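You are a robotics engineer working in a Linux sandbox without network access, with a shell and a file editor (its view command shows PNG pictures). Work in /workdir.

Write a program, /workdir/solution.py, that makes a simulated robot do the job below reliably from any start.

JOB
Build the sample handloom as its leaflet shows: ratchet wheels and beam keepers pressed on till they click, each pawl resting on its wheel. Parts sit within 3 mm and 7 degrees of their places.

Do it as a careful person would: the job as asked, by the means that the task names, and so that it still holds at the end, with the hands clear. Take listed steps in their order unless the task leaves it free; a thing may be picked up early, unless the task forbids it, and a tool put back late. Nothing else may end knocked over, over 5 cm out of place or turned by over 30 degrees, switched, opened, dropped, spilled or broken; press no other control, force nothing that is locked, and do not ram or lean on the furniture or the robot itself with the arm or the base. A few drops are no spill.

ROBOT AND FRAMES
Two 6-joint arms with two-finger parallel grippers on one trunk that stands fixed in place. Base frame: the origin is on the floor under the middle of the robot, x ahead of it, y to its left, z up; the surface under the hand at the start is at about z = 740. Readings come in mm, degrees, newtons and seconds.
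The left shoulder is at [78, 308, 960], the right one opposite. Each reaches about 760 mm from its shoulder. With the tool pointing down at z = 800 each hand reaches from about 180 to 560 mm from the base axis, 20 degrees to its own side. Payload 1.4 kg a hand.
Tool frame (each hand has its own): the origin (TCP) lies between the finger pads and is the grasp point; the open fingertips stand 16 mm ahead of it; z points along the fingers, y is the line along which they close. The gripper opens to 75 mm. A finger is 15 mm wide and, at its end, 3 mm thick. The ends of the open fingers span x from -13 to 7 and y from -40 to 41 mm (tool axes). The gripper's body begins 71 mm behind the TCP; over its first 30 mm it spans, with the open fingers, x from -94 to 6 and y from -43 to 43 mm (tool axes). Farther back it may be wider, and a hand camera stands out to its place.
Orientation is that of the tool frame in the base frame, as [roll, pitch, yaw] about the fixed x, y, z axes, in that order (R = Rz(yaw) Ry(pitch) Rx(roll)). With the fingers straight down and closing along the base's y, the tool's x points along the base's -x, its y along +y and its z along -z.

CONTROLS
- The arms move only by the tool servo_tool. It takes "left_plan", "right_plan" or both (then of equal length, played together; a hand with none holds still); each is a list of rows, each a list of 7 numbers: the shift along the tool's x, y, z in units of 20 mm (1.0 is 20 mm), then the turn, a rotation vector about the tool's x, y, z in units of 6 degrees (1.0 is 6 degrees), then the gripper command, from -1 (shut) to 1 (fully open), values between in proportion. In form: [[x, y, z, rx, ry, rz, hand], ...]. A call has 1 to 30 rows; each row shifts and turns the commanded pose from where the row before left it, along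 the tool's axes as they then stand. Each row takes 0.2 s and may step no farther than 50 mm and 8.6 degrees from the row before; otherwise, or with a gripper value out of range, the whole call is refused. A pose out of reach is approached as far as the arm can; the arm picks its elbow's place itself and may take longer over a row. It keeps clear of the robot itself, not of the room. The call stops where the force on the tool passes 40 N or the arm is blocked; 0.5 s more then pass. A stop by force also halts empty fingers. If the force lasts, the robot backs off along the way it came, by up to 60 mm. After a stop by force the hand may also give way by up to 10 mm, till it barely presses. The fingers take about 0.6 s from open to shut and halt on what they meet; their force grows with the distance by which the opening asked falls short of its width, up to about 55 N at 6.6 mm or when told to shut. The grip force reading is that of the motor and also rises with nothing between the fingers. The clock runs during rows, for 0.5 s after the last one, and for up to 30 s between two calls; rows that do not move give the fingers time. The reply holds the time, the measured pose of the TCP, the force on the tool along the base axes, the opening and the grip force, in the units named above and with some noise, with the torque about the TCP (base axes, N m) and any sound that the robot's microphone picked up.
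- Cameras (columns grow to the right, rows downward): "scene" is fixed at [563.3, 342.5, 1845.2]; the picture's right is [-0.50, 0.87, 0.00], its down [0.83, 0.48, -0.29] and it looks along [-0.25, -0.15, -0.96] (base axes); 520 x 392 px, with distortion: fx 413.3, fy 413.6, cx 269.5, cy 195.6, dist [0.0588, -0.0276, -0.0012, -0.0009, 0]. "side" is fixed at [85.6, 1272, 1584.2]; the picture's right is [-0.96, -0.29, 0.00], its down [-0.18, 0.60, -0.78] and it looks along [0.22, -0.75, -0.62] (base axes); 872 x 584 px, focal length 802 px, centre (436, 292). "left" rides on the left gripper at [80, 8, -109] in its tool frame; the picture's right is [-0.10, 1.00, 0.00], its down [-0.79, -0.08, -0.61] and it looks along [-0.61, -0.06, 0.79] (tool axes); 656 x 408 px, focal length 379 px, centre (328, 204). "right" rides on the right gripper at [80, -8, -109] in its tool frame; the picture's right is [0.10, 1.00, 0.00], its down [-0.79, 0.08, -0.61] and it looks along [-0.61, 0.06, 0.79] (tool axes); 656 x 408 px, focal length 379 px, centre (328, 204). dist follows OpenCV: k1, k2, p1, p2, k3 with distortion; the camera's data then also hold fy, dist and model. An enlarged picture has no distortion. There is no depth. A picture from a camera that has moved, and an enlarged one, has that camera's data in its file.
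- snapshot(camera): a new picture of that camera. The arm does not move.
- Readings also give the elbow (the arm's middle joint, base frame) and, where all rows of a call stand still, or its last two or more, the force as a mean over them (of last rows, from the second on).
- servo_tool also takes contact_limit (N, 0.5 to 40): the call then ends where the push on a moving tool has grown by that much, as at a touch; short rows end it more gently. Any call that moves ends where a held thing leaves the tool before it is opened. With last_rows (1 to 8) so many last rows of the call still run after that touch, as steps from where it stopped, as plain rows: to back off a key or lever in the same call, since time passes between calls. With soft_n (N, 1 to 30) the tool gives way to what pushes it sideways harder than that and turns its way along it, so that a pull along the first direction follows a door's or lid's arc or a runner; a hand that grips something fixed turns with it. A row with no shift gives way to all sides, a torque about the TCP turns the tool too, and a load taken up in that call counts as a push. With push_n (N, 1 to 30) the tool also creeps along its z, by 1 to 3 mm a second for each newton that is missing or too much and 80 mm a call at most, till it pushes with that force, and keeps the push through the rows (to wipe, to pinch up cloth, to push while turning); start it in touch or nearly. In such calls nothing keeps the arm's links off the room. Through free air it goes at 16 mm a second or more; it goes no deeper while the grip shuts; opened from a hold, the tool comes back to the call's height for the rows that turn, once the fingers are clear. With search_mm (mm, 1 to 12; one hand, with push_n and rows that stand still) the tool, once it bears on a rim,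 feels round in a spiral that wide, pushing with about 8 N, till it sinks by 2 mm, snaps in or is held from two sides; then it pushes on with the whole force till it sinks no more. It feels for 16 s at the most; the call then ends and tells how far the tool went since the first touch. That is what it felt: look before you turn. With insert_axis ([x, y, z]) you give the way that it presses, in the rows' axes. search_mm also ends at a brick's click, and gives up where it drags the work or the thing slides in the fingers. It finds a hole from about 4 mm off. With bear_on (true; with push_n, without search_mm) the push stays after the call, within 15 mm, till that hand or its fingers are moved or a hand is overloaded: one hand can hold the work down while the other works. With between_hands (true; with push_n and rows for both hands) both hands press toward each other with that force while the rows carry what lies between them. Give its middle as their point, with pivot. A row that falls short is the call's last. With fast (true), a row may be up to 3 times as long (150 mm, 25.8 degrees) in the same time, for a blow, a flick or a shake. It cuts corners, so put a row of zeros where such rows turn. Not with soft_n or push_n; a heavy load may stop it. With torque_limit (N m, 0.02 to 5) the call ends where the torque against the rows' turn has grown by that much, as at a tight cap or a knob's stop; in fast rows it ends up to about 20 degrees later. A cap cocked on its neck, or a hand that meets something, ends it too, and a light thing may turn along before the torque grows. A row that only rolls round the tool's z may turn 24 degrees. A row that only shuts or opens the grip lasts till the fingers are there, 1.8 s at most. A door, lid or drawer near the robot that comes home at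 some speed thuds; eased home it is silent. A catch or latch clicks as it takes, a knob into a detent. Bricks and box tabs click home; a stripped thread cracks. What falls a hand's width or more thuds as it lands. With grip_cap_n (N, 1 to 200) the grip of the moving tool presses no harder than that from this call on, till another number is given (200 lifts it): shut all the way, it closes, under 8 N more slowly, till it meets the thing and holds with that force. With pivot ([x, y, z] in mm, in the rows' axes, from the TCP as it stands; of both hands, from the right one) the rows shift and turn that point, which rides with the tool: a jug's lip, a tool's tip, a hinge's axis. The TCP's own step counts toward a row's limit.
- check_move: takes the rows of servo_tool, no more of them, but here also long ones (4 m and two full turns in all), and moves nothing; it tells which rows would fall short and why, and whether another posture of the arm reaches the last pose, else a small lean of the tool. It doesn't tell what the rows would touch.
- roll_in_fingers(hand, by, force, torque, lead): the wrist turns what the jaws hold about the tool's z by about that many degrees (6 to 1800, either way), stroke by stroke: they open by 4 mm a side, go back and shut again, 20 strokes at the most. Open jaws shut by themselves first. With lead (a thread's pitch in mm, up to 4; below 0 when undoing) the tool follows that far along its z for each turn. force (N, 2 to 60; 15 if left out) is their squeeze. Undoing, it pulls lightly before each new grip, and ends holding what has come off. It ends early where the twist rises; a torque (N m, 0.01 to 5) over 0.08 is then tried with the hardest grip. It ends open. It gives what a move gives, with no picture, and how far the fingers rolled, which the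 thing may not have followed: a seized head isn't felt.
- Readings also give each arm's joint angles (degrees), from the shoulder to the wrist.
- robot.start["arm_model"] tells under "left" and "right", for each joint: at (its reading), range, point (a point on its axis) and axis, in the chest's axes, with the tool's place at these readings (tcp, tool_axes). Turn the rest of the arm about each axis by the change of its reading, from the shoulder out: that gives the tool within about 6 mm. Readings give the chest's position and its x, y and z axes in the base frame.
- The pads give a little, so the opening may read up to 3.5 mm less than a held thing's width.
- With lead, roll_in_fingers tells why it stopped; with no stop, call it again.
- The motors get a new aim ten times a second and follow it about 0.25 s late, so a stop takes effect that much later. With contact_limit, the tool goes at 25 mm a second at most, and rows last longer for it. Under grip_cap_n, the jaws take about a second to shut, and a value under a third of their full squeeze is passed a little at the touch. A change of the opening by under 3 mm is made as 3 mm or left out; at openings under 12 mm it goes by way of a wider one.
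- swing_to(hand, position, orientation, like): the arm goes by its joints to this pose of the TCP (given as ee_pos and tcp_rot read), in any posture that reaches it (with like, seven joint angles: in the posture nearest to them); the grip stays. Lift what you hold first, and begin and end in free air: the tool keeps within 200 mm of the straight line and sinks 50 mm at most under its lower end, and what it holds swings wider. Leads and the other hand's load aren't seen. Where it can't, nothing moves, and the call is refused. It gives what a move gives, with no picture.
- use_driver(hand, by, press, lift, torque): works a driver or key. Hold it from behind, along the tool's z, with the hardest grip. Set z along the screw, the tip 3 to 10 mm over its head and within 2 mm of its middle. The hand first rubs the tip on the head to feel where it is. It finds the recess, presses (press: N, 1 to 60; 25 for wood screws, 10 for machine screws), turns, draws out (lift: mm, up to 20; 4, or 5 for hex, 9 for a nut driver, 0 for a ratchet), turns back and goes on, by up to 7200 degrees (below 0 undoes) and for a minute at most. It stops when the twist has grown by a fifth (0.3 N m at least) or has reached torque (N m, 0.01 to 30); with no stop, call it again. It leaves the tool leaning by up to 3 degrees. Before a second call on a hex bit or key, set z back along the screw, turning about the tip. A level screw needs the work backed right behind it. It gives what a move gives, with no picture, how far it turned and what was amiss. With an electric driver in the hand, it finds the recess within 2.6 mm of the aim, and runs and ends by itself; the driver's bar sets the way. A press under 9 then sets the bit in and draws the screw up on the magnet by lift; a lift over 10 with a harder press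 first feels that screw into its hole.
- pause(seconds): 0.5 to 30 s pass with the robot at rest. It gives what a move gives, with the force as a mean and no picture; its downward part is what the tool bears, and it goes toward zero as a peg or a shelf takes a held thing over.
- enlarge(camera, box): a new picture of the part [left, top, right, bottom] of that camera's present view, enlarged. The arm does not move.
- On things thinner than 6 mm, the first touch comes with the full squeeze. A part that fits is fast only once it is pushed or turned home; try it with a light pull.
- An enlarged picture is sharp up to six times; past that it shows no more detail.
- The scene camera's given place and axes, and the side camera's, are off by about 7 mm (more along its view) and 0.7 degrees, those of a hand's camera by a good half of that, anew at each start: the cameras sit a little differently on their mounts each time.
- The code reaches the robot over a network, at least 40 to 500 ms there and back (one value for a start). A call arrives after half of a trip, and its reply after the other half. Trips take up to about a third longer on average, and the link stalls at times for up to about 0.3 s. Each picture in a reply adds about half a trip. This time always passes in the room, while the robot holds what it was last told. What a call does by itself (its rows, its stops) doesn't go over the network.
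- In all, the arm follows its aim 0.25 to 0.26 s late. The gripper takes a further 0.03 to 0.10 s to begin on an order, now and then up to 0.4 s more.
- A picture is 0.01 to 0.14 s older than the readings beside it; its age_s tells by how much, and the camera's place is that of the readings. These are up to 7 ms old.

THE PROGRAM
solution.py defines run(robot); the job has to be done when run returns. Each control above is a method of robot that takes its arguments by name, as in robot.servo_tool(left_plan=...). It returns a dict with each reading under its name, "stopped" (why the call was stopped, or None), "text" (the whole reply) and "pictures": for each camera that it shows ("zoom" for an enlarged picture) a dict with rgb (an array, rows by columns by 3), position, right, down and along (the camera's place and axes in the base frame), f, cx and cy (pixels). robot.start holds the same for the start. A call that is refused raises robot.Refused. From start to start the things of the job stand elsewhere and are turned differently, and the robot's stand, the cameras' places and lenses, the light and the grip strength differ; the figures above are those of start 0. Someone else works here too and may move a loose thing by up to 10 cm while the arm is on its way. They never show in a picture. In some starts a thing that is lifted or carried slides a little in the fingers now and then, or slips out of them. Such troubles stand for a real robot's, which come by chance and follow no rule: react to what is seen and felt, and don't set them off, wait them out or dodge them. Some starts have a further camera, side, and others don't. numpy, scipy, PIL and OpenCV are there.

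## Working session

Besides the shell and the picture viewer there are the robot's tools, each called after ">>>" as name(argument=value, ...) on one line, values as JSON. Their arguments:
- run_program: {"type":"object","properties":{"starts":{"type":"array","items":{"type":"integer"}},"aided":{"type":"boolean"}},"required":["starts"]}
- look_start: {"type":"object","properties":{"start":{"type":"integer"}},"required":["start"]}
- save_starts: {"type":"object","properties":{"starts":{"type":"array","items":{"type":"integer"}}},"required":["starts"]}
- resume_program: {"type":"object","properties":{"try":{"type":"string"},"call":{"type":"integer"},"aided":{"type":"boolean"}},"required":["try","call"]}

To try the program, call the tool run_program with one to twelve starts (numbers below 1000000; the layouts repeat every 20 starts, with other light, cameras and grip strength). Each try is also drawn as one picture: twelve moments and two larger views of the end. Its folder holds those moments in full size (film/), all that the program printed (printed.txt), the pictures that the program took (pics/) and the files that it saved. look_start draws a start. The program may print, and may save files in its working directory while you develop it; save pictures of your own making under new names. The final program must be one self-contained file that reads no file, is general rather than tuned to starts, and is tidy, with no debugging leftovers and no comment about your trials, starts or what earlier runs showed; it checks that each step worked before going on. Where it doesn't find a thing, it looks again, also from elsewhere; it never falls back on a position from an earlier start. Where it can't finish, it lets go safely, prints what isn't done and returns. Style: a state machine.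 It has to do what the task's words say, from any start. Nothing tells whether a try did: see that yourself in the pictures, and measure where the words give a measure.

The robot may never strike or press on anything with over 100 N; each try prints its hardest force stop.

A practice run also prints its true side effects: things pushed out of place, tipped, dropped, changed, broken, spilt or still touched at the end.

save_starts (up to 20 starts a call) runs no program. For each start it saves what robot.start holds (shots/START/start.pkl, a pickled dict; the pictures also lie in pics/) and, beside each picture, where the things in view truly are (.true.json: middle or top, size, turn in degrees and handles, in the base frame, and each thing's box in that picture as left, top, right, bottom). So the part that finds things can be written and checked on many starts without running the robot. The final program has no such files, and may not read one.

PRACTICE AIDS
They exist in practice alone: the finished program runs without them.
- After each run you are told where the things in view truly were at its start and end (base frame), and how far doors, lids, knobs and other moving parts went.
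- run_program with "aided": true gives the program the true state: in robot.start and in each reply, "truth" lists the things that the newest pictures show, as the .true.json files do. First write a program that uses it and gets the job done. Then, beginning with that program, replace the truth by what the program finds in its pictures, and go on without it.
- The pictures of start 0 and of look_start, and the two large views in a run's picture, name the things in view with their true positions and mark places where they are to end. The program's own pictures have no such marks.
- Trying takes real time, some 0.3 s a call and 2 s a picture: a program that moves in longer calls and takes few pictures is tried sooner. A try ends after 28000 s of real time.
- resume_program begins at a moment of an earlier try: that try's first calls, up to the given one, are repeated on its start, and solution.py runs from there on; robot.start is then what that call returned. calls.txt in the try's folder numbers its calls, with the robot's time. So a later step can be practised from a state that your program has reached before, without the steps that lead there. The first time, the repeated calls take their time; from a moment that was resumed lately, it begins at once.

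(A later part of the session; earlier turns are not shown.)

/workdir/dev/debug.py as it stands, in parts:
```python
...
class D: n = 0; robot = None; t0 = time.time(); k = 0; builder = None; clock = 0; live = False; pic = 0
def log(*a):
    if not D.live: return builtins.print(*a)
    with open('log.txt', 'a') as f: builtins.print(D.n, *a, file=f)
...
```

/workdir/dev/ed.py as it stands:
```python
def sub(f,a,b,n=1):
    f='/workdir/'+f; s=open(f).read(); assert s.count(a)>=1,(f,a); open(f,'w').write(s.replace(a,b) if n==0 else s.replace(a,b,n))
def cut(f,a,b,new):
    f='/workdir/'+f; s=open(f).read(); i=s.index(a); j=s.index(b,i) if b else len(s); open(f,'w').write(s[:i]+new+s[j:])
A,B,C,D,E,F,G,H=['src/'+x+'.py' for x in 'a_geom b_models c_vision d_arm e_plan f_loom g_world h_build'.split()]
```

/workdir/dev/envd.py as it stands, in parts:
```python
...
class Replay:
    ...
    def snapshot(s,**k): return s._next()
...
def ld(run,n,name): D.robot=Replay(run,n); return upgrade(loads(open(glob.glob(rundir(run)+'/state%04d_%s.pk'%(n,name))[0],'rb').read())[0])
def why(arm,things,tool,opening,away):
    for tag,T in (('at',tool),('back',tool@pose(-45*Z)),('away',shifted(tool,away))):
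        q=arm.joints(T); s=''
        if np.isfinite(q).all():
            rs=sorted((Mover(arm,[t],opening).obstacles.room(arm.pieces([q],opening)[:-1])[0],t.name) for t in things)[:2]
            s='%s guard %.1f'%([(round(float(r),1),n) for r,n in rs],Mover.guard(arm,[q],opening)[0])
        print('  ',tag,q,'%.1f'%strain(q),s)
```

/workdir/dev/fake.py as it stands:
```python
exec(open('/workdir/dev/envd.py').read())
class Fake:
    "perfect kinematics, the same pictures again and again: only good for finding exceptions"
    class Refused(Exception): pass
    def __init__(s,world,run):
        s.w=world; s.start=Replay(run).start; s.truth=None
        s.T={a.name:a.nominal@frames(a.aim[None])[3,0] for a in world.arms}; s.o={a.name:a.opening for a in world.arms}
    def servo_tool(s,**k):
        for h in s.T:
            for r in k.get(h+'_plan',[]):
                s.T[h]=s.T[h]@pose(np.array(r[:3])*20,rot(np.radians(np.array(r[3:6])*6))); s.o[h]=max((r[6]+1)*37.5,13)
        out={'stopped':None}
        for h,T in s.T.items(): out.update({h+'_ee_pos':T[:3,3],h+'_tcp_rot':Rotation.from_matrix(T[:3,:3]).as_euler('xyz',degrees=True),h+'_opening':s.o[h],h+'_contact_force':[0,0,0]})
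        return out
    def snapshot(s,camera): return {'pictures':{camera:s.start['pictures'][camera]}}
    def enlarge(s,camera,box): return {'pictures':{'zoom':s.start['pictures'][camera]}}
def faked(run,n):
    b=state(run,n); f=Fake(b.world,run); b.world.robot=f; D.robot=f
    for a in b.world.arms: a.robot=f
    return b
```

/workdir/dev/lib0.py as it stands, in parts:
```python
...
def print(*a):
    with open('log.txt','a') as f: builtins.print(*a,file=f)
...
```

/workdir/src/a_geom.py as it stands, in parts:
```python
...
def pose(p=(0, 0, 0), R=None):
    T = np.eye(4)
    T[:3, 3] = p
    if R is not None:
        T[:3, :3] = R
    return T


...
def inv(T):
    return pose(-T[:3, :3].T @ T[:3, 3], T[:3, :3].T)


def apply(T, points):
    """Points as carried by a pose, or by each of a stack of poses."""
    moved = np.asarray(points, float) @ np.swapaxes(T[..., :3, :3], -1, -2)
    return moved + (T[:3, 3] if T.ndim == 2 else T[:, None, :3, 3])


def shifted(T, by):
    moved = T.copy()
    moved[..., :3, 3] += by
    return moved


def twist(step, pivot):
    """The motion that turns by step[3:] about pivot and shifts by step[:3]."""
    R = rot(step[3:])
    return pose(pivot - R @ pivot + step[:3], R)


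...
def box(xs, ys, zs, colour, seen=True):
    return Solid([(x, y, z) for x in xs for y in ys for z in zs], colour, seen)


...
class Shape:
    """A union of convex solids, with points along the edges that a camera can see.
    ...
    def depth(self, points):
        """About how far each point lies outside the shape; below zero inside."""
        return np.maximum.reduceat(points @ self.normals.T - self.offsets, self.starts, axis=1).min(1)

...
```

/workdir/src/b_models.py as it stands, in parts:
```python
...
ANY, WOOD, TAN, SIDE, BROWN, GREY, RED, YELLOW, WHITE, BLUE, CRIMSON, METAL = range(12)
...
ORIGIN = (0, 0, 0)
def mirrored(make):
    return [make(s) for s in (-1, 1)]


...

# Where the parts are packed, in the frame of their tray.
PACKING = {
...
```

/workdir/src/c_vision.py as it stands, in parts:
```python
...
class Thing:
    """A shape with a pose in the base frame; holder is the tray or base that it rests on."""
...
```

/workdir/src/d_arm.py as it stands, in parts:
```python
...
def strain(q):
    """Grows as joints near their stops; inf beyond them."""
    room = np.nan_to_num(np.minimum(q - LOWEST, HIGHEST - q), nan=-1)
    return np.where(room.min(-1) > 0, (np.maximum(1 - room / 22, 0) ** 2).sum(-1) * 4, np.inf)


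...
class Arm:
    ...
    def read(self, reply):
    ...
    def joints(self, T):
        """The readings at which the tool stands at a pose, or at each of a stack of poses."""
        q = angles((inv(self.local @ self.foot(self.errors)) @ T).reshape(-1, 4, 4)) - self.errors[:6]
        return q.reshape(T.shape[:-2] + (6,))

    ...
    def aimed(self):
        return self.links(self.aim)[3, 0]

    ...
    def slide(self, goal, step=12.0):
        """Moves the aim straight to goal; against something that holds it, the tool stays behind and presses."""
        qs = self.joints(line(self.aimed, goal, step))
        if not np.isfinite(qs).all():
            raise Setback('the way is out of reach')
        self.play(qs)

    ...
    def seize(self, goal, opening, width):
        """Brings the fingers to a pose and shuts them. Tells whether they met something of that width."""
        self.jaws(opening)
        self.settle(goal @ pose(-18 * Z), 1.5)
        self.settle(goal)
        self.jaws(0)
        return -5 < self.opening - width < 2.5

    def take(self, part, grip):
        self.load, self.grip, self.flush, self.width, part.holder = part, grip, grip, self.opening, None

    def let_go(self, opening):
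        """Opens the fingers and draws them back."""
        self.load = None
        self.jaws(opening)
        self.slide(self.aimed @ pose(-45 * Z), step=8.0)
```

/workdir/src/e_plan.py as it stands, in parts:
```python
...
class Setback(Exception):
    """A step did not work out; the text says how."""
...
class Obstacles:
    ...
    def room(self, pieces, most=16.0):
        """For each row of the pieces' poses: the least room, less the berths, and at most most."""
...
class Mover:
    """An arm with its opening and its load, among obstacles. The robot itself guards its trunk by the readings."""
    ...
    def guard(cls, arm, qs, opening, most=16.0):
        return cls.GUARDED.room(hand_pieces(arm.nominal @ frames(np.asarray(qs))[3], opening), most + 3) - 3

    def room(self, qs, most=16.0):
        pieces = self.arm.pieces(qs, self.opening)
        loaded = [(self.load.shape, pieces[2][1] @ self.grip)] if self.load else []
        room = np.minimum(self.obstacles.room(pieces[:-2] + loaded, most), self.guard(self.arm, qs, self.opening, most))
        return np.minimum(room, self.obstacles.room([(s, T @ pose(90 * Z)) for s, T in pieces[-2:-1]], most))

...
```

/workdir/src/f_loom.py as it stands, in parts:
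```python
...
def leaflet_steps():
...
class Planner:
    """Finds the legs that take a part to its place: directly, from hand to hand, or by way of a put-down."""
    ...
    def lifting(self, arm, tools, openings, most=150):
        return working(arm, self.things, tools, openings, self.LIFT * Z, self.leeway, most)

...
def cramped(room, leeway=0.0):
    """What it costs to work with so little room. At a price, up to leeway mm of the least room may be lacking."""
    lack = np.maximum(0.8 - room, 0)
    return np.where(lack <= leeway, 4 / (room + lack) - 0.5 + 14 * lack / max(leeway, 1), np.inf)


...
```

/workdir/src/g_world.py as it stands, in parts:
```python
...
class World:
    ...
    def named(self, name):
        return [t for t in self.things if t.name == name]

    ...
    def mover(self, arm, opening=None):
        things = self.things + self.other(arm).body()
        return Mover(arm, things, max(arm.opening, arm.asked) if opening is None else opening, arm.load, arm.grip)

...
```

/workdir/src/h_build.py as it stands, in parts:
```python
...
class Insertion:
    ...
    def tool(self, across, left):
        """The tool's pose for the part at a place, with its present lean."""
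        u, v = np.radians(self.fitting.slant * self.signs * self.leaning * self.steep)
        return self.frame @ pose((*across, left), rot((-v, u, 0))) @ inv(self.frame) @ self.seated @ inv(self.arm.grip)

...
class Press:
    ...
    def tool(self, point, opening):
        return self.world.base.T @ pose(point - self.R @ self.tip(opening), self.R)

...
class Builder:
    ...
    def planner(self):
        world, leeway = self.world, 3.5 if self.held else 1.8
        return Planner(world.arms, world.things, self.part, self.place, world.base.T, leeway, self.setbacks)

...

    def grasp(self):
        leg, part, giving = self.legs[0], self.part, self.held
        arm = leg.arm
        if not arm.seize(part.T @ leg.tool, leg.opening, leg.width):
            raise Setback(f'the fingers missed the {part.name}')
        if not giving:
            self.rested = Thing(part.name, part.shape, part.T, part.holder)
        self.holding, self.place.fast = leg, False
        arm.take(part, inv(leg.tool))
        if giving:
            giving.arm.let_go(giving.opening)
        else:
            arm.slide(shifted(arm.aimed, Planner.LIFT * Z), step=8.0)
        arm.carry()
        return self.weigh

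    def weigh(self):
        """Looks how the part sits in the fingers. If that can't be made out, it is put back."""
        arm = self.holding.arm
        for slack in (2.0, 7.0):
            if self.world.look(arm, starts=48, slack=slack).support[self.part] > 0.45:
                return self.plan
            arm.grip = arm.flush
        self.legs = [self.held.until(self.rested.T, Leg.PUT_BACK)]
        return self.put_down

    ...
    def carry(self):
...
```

View /workdir/v/a.png

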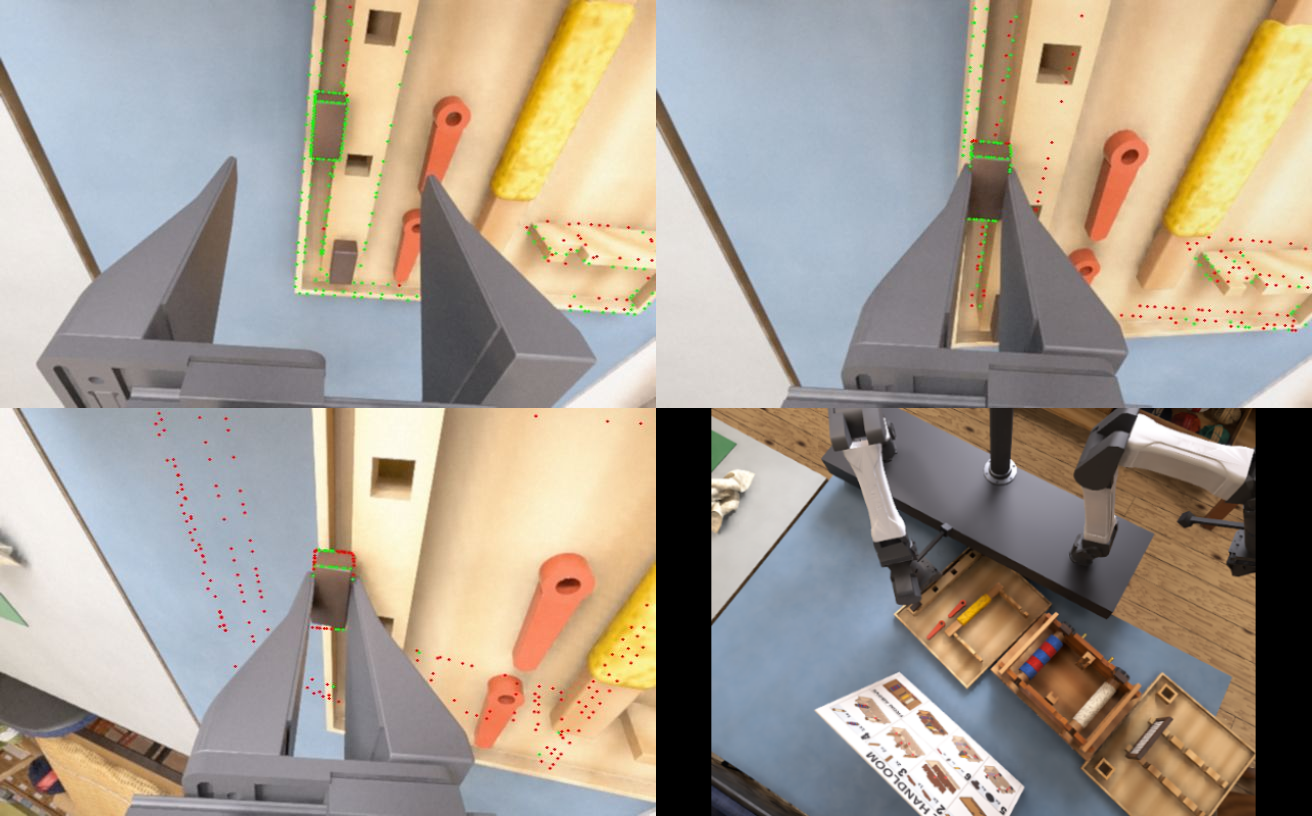

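```bash
cd /workdir && cat > dev/x11.py <<'EOF'
def shot(w, arm, tag):
    p = w.robot.snapshot(camera=arm.name)['pictures'][arm.name]; cv2.imwrite('z_%s.jpg' % tag, p['rgb'][:, :, ::-1])
    log(tag, 'off', arm.tool[:3, 3] - arm.aimed[:3, 3], 'F', arm.force, 'open', arm.opening, [(t['name'][-6:], t['centre'], t['tilt']) for t in D.robot.truth or [] if 'keeper' in t['name'] or 'tray' in t['name']])
def EXPERIMENT(b, name):
    w, leg, part = b.world, b.legs[0], b.part
    arm, tray = leg.arm, w.named('fittings tray')[0]
    log('part in tray', (inv(tray.T) @ part.T).round(2).tolist(), 'tool', leg.tool.round(2).tolist(), arm.q)
    arm.seize(part.T @ leg.tool, leg.opening, leg.width); arm.take(part, inv(leg.tool)); shot(w, arm, 'a')
    low, start = apply(part.T, (0, 0, -14)), arm.aimed
    axis = tray.T[:3, 1]
    def rocked(a): return twist(np.r_[0, 0, 0, np.radians(a) * axis], low) @ start
    sign = min((-1, 1), key=lambda s: strain(arm.joints(rocked(35 * s))) + cramped(w.mover(arm).guard(arm, [arm.joints(rocked(35 * s))], 20)[0]))
    for a in (12, 24, 35):
        arm.slide(rocked(sign * a), step=5.0); shot(w, arm, 'r%d' % a)
    arm.slide(shifted(arm.aimed, 20 * Z), step=5.0); shot(w, arm, 'u20')
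    arm.slide(shifted(arm.aimed, 20 * Z), step=5.0); shot(w, arm, 'u40')
EOF
sed -n 1,110p src/a_geom.py | grep -A6 -E "^def (twist|line|between|spun|turn)\b"; python3 dev/mk.py resume=032_start0:1021_grasp exp=dev/x11.py
```

```text
def turn(axis, degrees):
    return rot(np.asarray(axis, float) * math.radians(degrees))


def turns(axis, degrees):
    """Rotation matrices about one axis, for many angles."""
    K, a = np.cross(np.eye(3), axis), np.radians(degrees)[..., None, None]
--
def spun(axis, degrees):
    return pose(R=turn(axis, degrees))


def inv(T):
    return pose(-T[:3, :3].T @ T[:3, 3], T[:3, :3].T)

--
def twist(step, pivot):
    """The motion that turns by step[3:] about pivot and shifts by step[:3]."""
    R = rot(step[3:])
    return pose(pivot - R @ pivot + step[:3], R)


def untwist(T, pivot):
--
def between(A, B, share):
    return pose(A[:3, 3] + share * (B[:3, 3] - A[:3, 3]),
                rot(share * rotvec(B[:3, :3] @ A[:3, :3].T)) @ A[:3, :3])


def apart(A, B):
    """Distance in mm and angle in degrees between two poses."""
--
def line(A, B, step, degrees=3.0):
    """Poses on the straight way from A to B, without A."""
    distance, turned = apart(A, B)
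    count = max(1, math.ceil(distance / step), math.ceil(turned / degrees))
    return np.array([between(A, B, (k + 1) / count) for k in range(count)])


resume 032_start0 state1021_grasp.pk
2689 lines
```

>>> resume_program(try="032_start0", call=1021, aided=true)

```text
start 0: the program ran to its end; ended at 1323 s after 16 calls; force stops 0; side effects: sampler keeper2 is still touched; picture: runs/048_start0/film.png
truly, at the start (base frame, mm): loom base middle [345.0, 172.0, 751.0], turned -89.0 degrees; pinned loom side middle [328.0, 560.0, 801.0], turned 3.0 degrees; cross rail middle [330.0, 512.0, 771.0], turned 3.0 degrees; cloth beam middle [358.0, -59.0, 772.0], turned -93.0 degrees; pawl middle [380.0, -223.0, 751.0], turned -3.0 degrees; heddle post middle [215.0, 397.0, 804.0], turned -87.0 degrees; plain loom side middle [325.0, 614.0, 801.0], turned 3.0 degrees; cross rail middle [333.0, 470.0, 771.0], turned 3.0 degrees; warp beam middle [355.0, -123.0, 772.0], turned -93.0 degrees; pawl middle [458.0, -227.0, 751.0], turned -3.0 degrees; heddle post middle [459.0, 411.0, 804.0], turned -87.0 degrees; heddle middle [335.0, 428.0, 794.0], turned 3.0 degrees; sample shuttle middle [352.0, -171.0, 755.0], turned -93.0 degrees; beam keeper middle [201.0, -278.0, 760.0], turned 171.0 degrees; beam keeper middle [312.0, -267.0, 764.0], turned -3.0 degrees; beam keeper middle [356.0, -289.0, 765.0], turned -3.0 degrees
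truly, at the end (base frame, mm): loom base middle [346.0, 172.0, 751.0], turned -89.0 degrees; pinned loom side middle [250.0, 170.0, 801.0], turned -89.0 degrees; cross rail middle [343.0, 300.0, 814.0], turned 1.0 degrees; cloth beam middle [345.0, 257.0, 803.0], turned -89.0 degrees; pawl middle [380.0, -223.0, 751.0], turned -3.0 degrees; heddle post middle [410.0, 173.0, 800.0], turned -89.0 degrees; plain loom side middle [431.0, 174.0, 800.0], turned -89.0 degrees; cross rail middle [348.0, 44.0, 814.0], turned 1.0 degrees; warp beam middle [348.0, 87.0, 803.0], turned -89.0 degrees; pawl middle [458.0, -227.0, 751.0], turned -3.0 degrees; heddle post middle [281.0, 171.0, 800.0], turned 91.0 degrees; heddle middle [335.0, 428.0, 794.0], turned 3.0 degrees; sample shuttle middle [352.0, -171.0, 755.0], turned -93.0 degrees; beam keeper middle [259.0, 255.0, 826.0], turned 91.0 degrees; beam keeper middle [262.0, 86.0, 826.0], turned 91.0 degrees; beam keeper middle [346.0, -290.0, 801.0], turned -3.0 degrees
```

```bash
cd /workdir && cut -c1-330 runs/048_start0/log.txt; python3 - <<'EOF'
import cv2,numpy as np,glob
d='/workdir/runs/048_start0/'
ims=[cv2.resize(cv2.imread(d+'z_%s.jpg'%f),(440,274)) for f in ('a','r12','r24','r35','u20','u40')]
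cv2.imwrite('/workdir/v/a.png',np.vstack([np.hstack(ims[:3]),np.hstack(ims[3:])]))
EOF
```

```text
1021 part in tray [[1.0, -0.0, -0.0, 12.88], [0.0, 1.0, -0.0, -116.98], [0.0, 0.0, 1.0, 26.65], [0.0, 0.0, 0.0, 1.0]] tool [[-1.0, 0.0, 0.0, 0.0], [0.0, 1.0, 0.0, 0.0], [0.0, 0.0, -1.0, 21.0], [0.0, 0.0, 0.0, 1.0]] [  0.8  26.5 107.2  50.2   0.5  -7.9]
1027 a off [-0.5  0.1 -1.2] F [ 2.  -0.3  0. ] open 13.9 [('keeper', [259.0, 255.0, 826.0], 0), ('keeper', [262.0, 86.0, 826.0], 0), ('keeper', [356.0, -289.0, 764.0], 1)]
1029 r12 off [2.5 0.1 0.8] F [3.6 0.2 2. ] open 13.9 [('keeper', [259.0, 255.0, 826.0], 0), ('keeper', [262.0, 86.0, 826.0], 0), ('keeper', [356.0, -289.0, 767.0], 12)]
1031 r24 off [4.6 0.  3.4] F [0.6 0.5 5.1] open 13.9 [('keeper', [259.0, 255.0, 826.0], 0), ('keeper', [262.0, 86.0, 826.0], 0), ('keeper', [355.0, -289.0, 771.0], 24)]
1033 r35 off [ 7.2 -0.1  5.1] F [-1.2 -0.7  8.5] open 13.9 [('keeper', [259.0, 255.0, 826.0], 0), ('keeper', [262.0, 86.0, 826.0], 0), ('keeper', [355.0, -289.0, 773.0], 34)]
1035 u20 off [-2.1 -1.  -4.4] F [ 1.  -0.8 -3.9] open 13.9 [('keeper', [259.0, 255.0, 826.0], 0), ('keeper', [262.0, 86.0, 826.0], 0), ('keeper', [345.0, -290.0, 782.0], 32)]
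1037 u40 off [-1.5 -2.  -4.4] F [-0.6  0.3 -1.6] open 13.9 [('keeper', [259.0, 255.0, 826.0], 0), ('keeper', [262.0, 86.0, 826.0], 0), ('keeper', [346.0, -290.0, 801.0], 32)]
1037 END clock 1323 real 12
```

View /workdir/v/a.png

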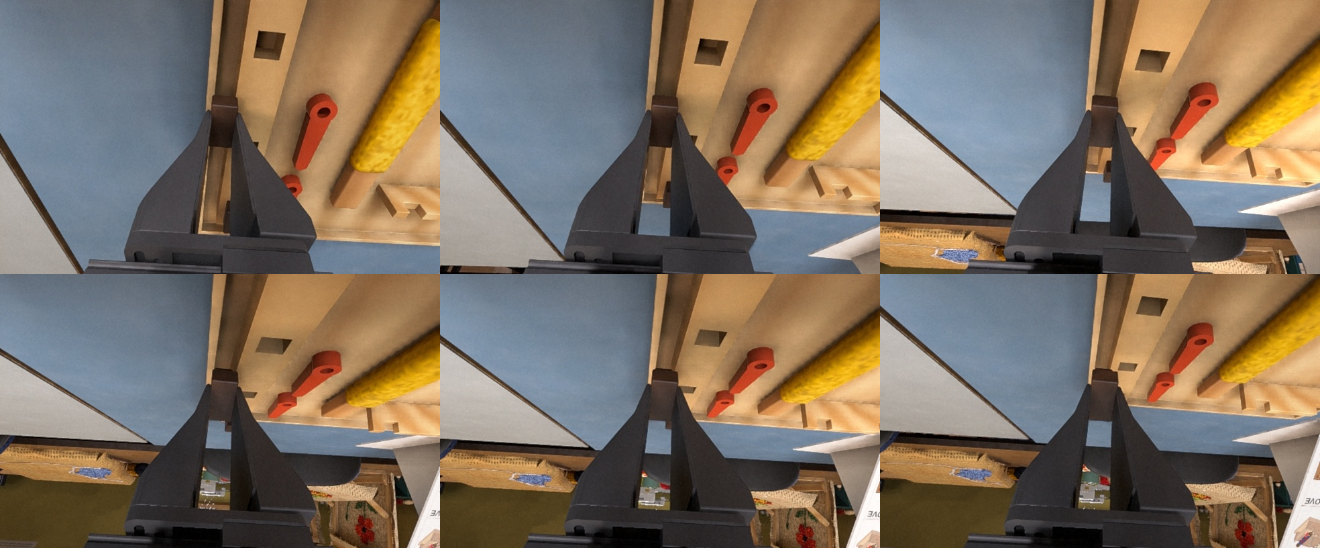

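```bash
cd /workdir && cat > dev/t.py <<'EOF'
exec(open('/workdir/dev/ed.py').read())
sub(B,"""# Where the parts are packed""","""# The gap between the keepers' rack and the rim of their tray, which is a hair narrower than a keeper's stem.
GAP = Shape([box((-130, 130), (-121, -113), (4, 18), ANY)])

# Where the parts are packed""")
cut(H,"    def grasp(self):","    def weigh(self):",'''    def levering(self):
        """A keeper that is wedged in the gap would lift its tray. Tells the turn by which its head levers it out."""
        world, leg, part = self.world, self.legs[0], self.part
        tray, stem = world.named('fittings tray')[0], apply(part.T, (0, 0, -14))
        if part.name != 'keeper' or GAP.depth(apply(inv(tray.T), [stem]))[0] > 0:
            return pose()
        tips = np.array(mirrored(lambda s: twist(np.r_[ORIGIN, 0.6 * s * tray.T[:3, 1]], stem)))
        costs = self.planner().lifting(leg.arm, shifted(tips @ part.T @ leg.tool, 8 * Z), np.full(2, leg.width))
        if not np.isfinite(costs.min()):
            raise Setback('there is no room to lever the keeper out')
        return tips[costs.argmin()]

    def grasp(self):
        leg, part, giving = self.legs[0], self.part, self.held
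        arm, levering = leg.arm, self.levering()
        if not arm.seize(part.T @ leg.tool, leg.opening, leg.width):
            raise Setback(f'the fingers missed the {part.name}')
        if not giving:
            self.rested = Thing(part.name, part.shape, part.T, part.holder)
        self.holding, self.place.fast = leg, False
        arm.take(part, inv(leg.tool))
        if giving:
            giving.arm.let_go(giving.opening)
        else:
            arm.slide(levering @ arm.aimed, step=3.0)
            arm.slide(shifted(arm.aimed, Planner.LIFT * Z), step=8.0)
        arm.carry()
        return self.weigh

''')
EOF
python3 dev/t.py && cat > dev/t.py <<'EOF'
exec(open('/workdir/dev/fake.py').read())
b=ld('032_start0',1021,'grasp'); b.holding=None; b.setbacks=0
for old, new in zip(sum(b.steps, []), sum(leaflet_steps(), [])): old.fitting, old.T, old.home, old.settling = new.fitting, new.T, new.home, new.settling
print(b.levering())
b=ld('032_start0',979,'grasp'); b.holding=None; b.setbacks=0
print(b.levering())
EOF
python3 dev/t.py 2>&1 | tail; python3 dev/mk.py "stop=s.setbacks>4"
```

```text
Traceback (most recent call last):
  File "/workdir/dev/t.py", line 4, in <module>
    print(b.levering())
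          ~~~~~~~~~~^^
  File "/workdir/src/h_build.py", line 527, in levering
    raise Setback('there is no room to lever the keeper out')
Setback: there is no room to lever the keeper out
2686 lines
```

```bash
cd /workdir && cat > dev/t.py <<'EOF'
exec(open('/workdir/dev/fake.py').read())
b=ld('032_start0',1021,'grasp'); b.holding=None; b.setbacks=0
w,leg,part=b.world,b.legs[0],b.part
tray, stem = w.named('fittings tray')[0], apply(part.T, (0, 0, -14))
tips = np.array(mirrored(lambda s: twist(np.r_[ORIGIN, 0.6 * s * tray.T[:3, 1]], stem)))
for T in shifted(tips @ part.T @ leg.tool, 8 * Z): why(leg.arm,[t for t in w.things if t is not part],T,leg.width,45*Z)
EOF
python3 dev/t.py 2>&1 | tail
```

```text
   at [  2.8   6.  153.7 -10.4  -3.1  -8.8] 0.3 [(6.5, 'fittings tray'), (16.0, 'base')] guard -4.1
   back [  3.5  -8.8 155.3   2.7  -3.5  -9.4] 0.4 [(2.0, 'trunk'), (16.0, 'base')] guard -12.9
   away [  2.8  -4.3 149.2   4.3  -3.1  -8.8] 0.0 [(16.0, 'base'), (16.0, 'cloth beam')] guard 6.7
   at [-0.2 69.5 55.6 92.7  2.1 -6.3] inf [(6.5, 'fittings tray'), (10.8, 'keeper')] guard 16.0
   back [ -0.4  77.9  29.9 109.9   2.   -6.2] inf [(16.0, 'base'), (16.0, 'cloth beam')] guard 16.0
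   away [-0.2 65.1 53.7 99.   2.1 -6.3] inf [(16.0, 'base'), (16.0, 'cloth beam')] guard 16.0
```

```bash
cd /workdir && cat > dev/t.py <<'EOF'
exec(open('/workdir/dev/ed.py').read())
cut(H,"        tips = np.array(mirrored(lambda s: twist(","        if not np.isfinite(costs.min()):\n            raise Setback('there is no room to lever",'''        tips = np.array(mirrored(lambda s: twist(np.r_[ORIGIN, 0.5 * s * tray.T[:3, 1]], stem)))
        qs = leg.arm.joints(shifted(tips @ part.T @ leg.tool, 7 * Z))
        rooms = Mover(leg.arm, [t for t in world.things if t is not part], leg.width).room(np.nan_to_num(qs), 8.0)
        costs = strain(qs) + cramped(rooms, 4.0)
''')
exec(open('/workdir/dev/fake.py').read())
for n in (1021,979):
    b=ld('032_start0',n,'grasp'); b.holding=None; b.setbacks=0
    print(b.levering())
EOF
python3 dev/t.py 2>&1 | tail;  python3 dev/mk.py "stop=s.setbacks>4"
```

```text
[[  0.9   0.   -0.5 408. ]
 [  0.    1.    0.  -21. ]
 [  0.5  -0.    0.9 -94.6]
 [  0.    0.    0.    1. ]]
[[1. 0. 0. 0.]
 [0. 1. 0. 0.]
 [0. 0. 1. 0.]
 [0. 0. 0. 1.]]
2688 lines
```

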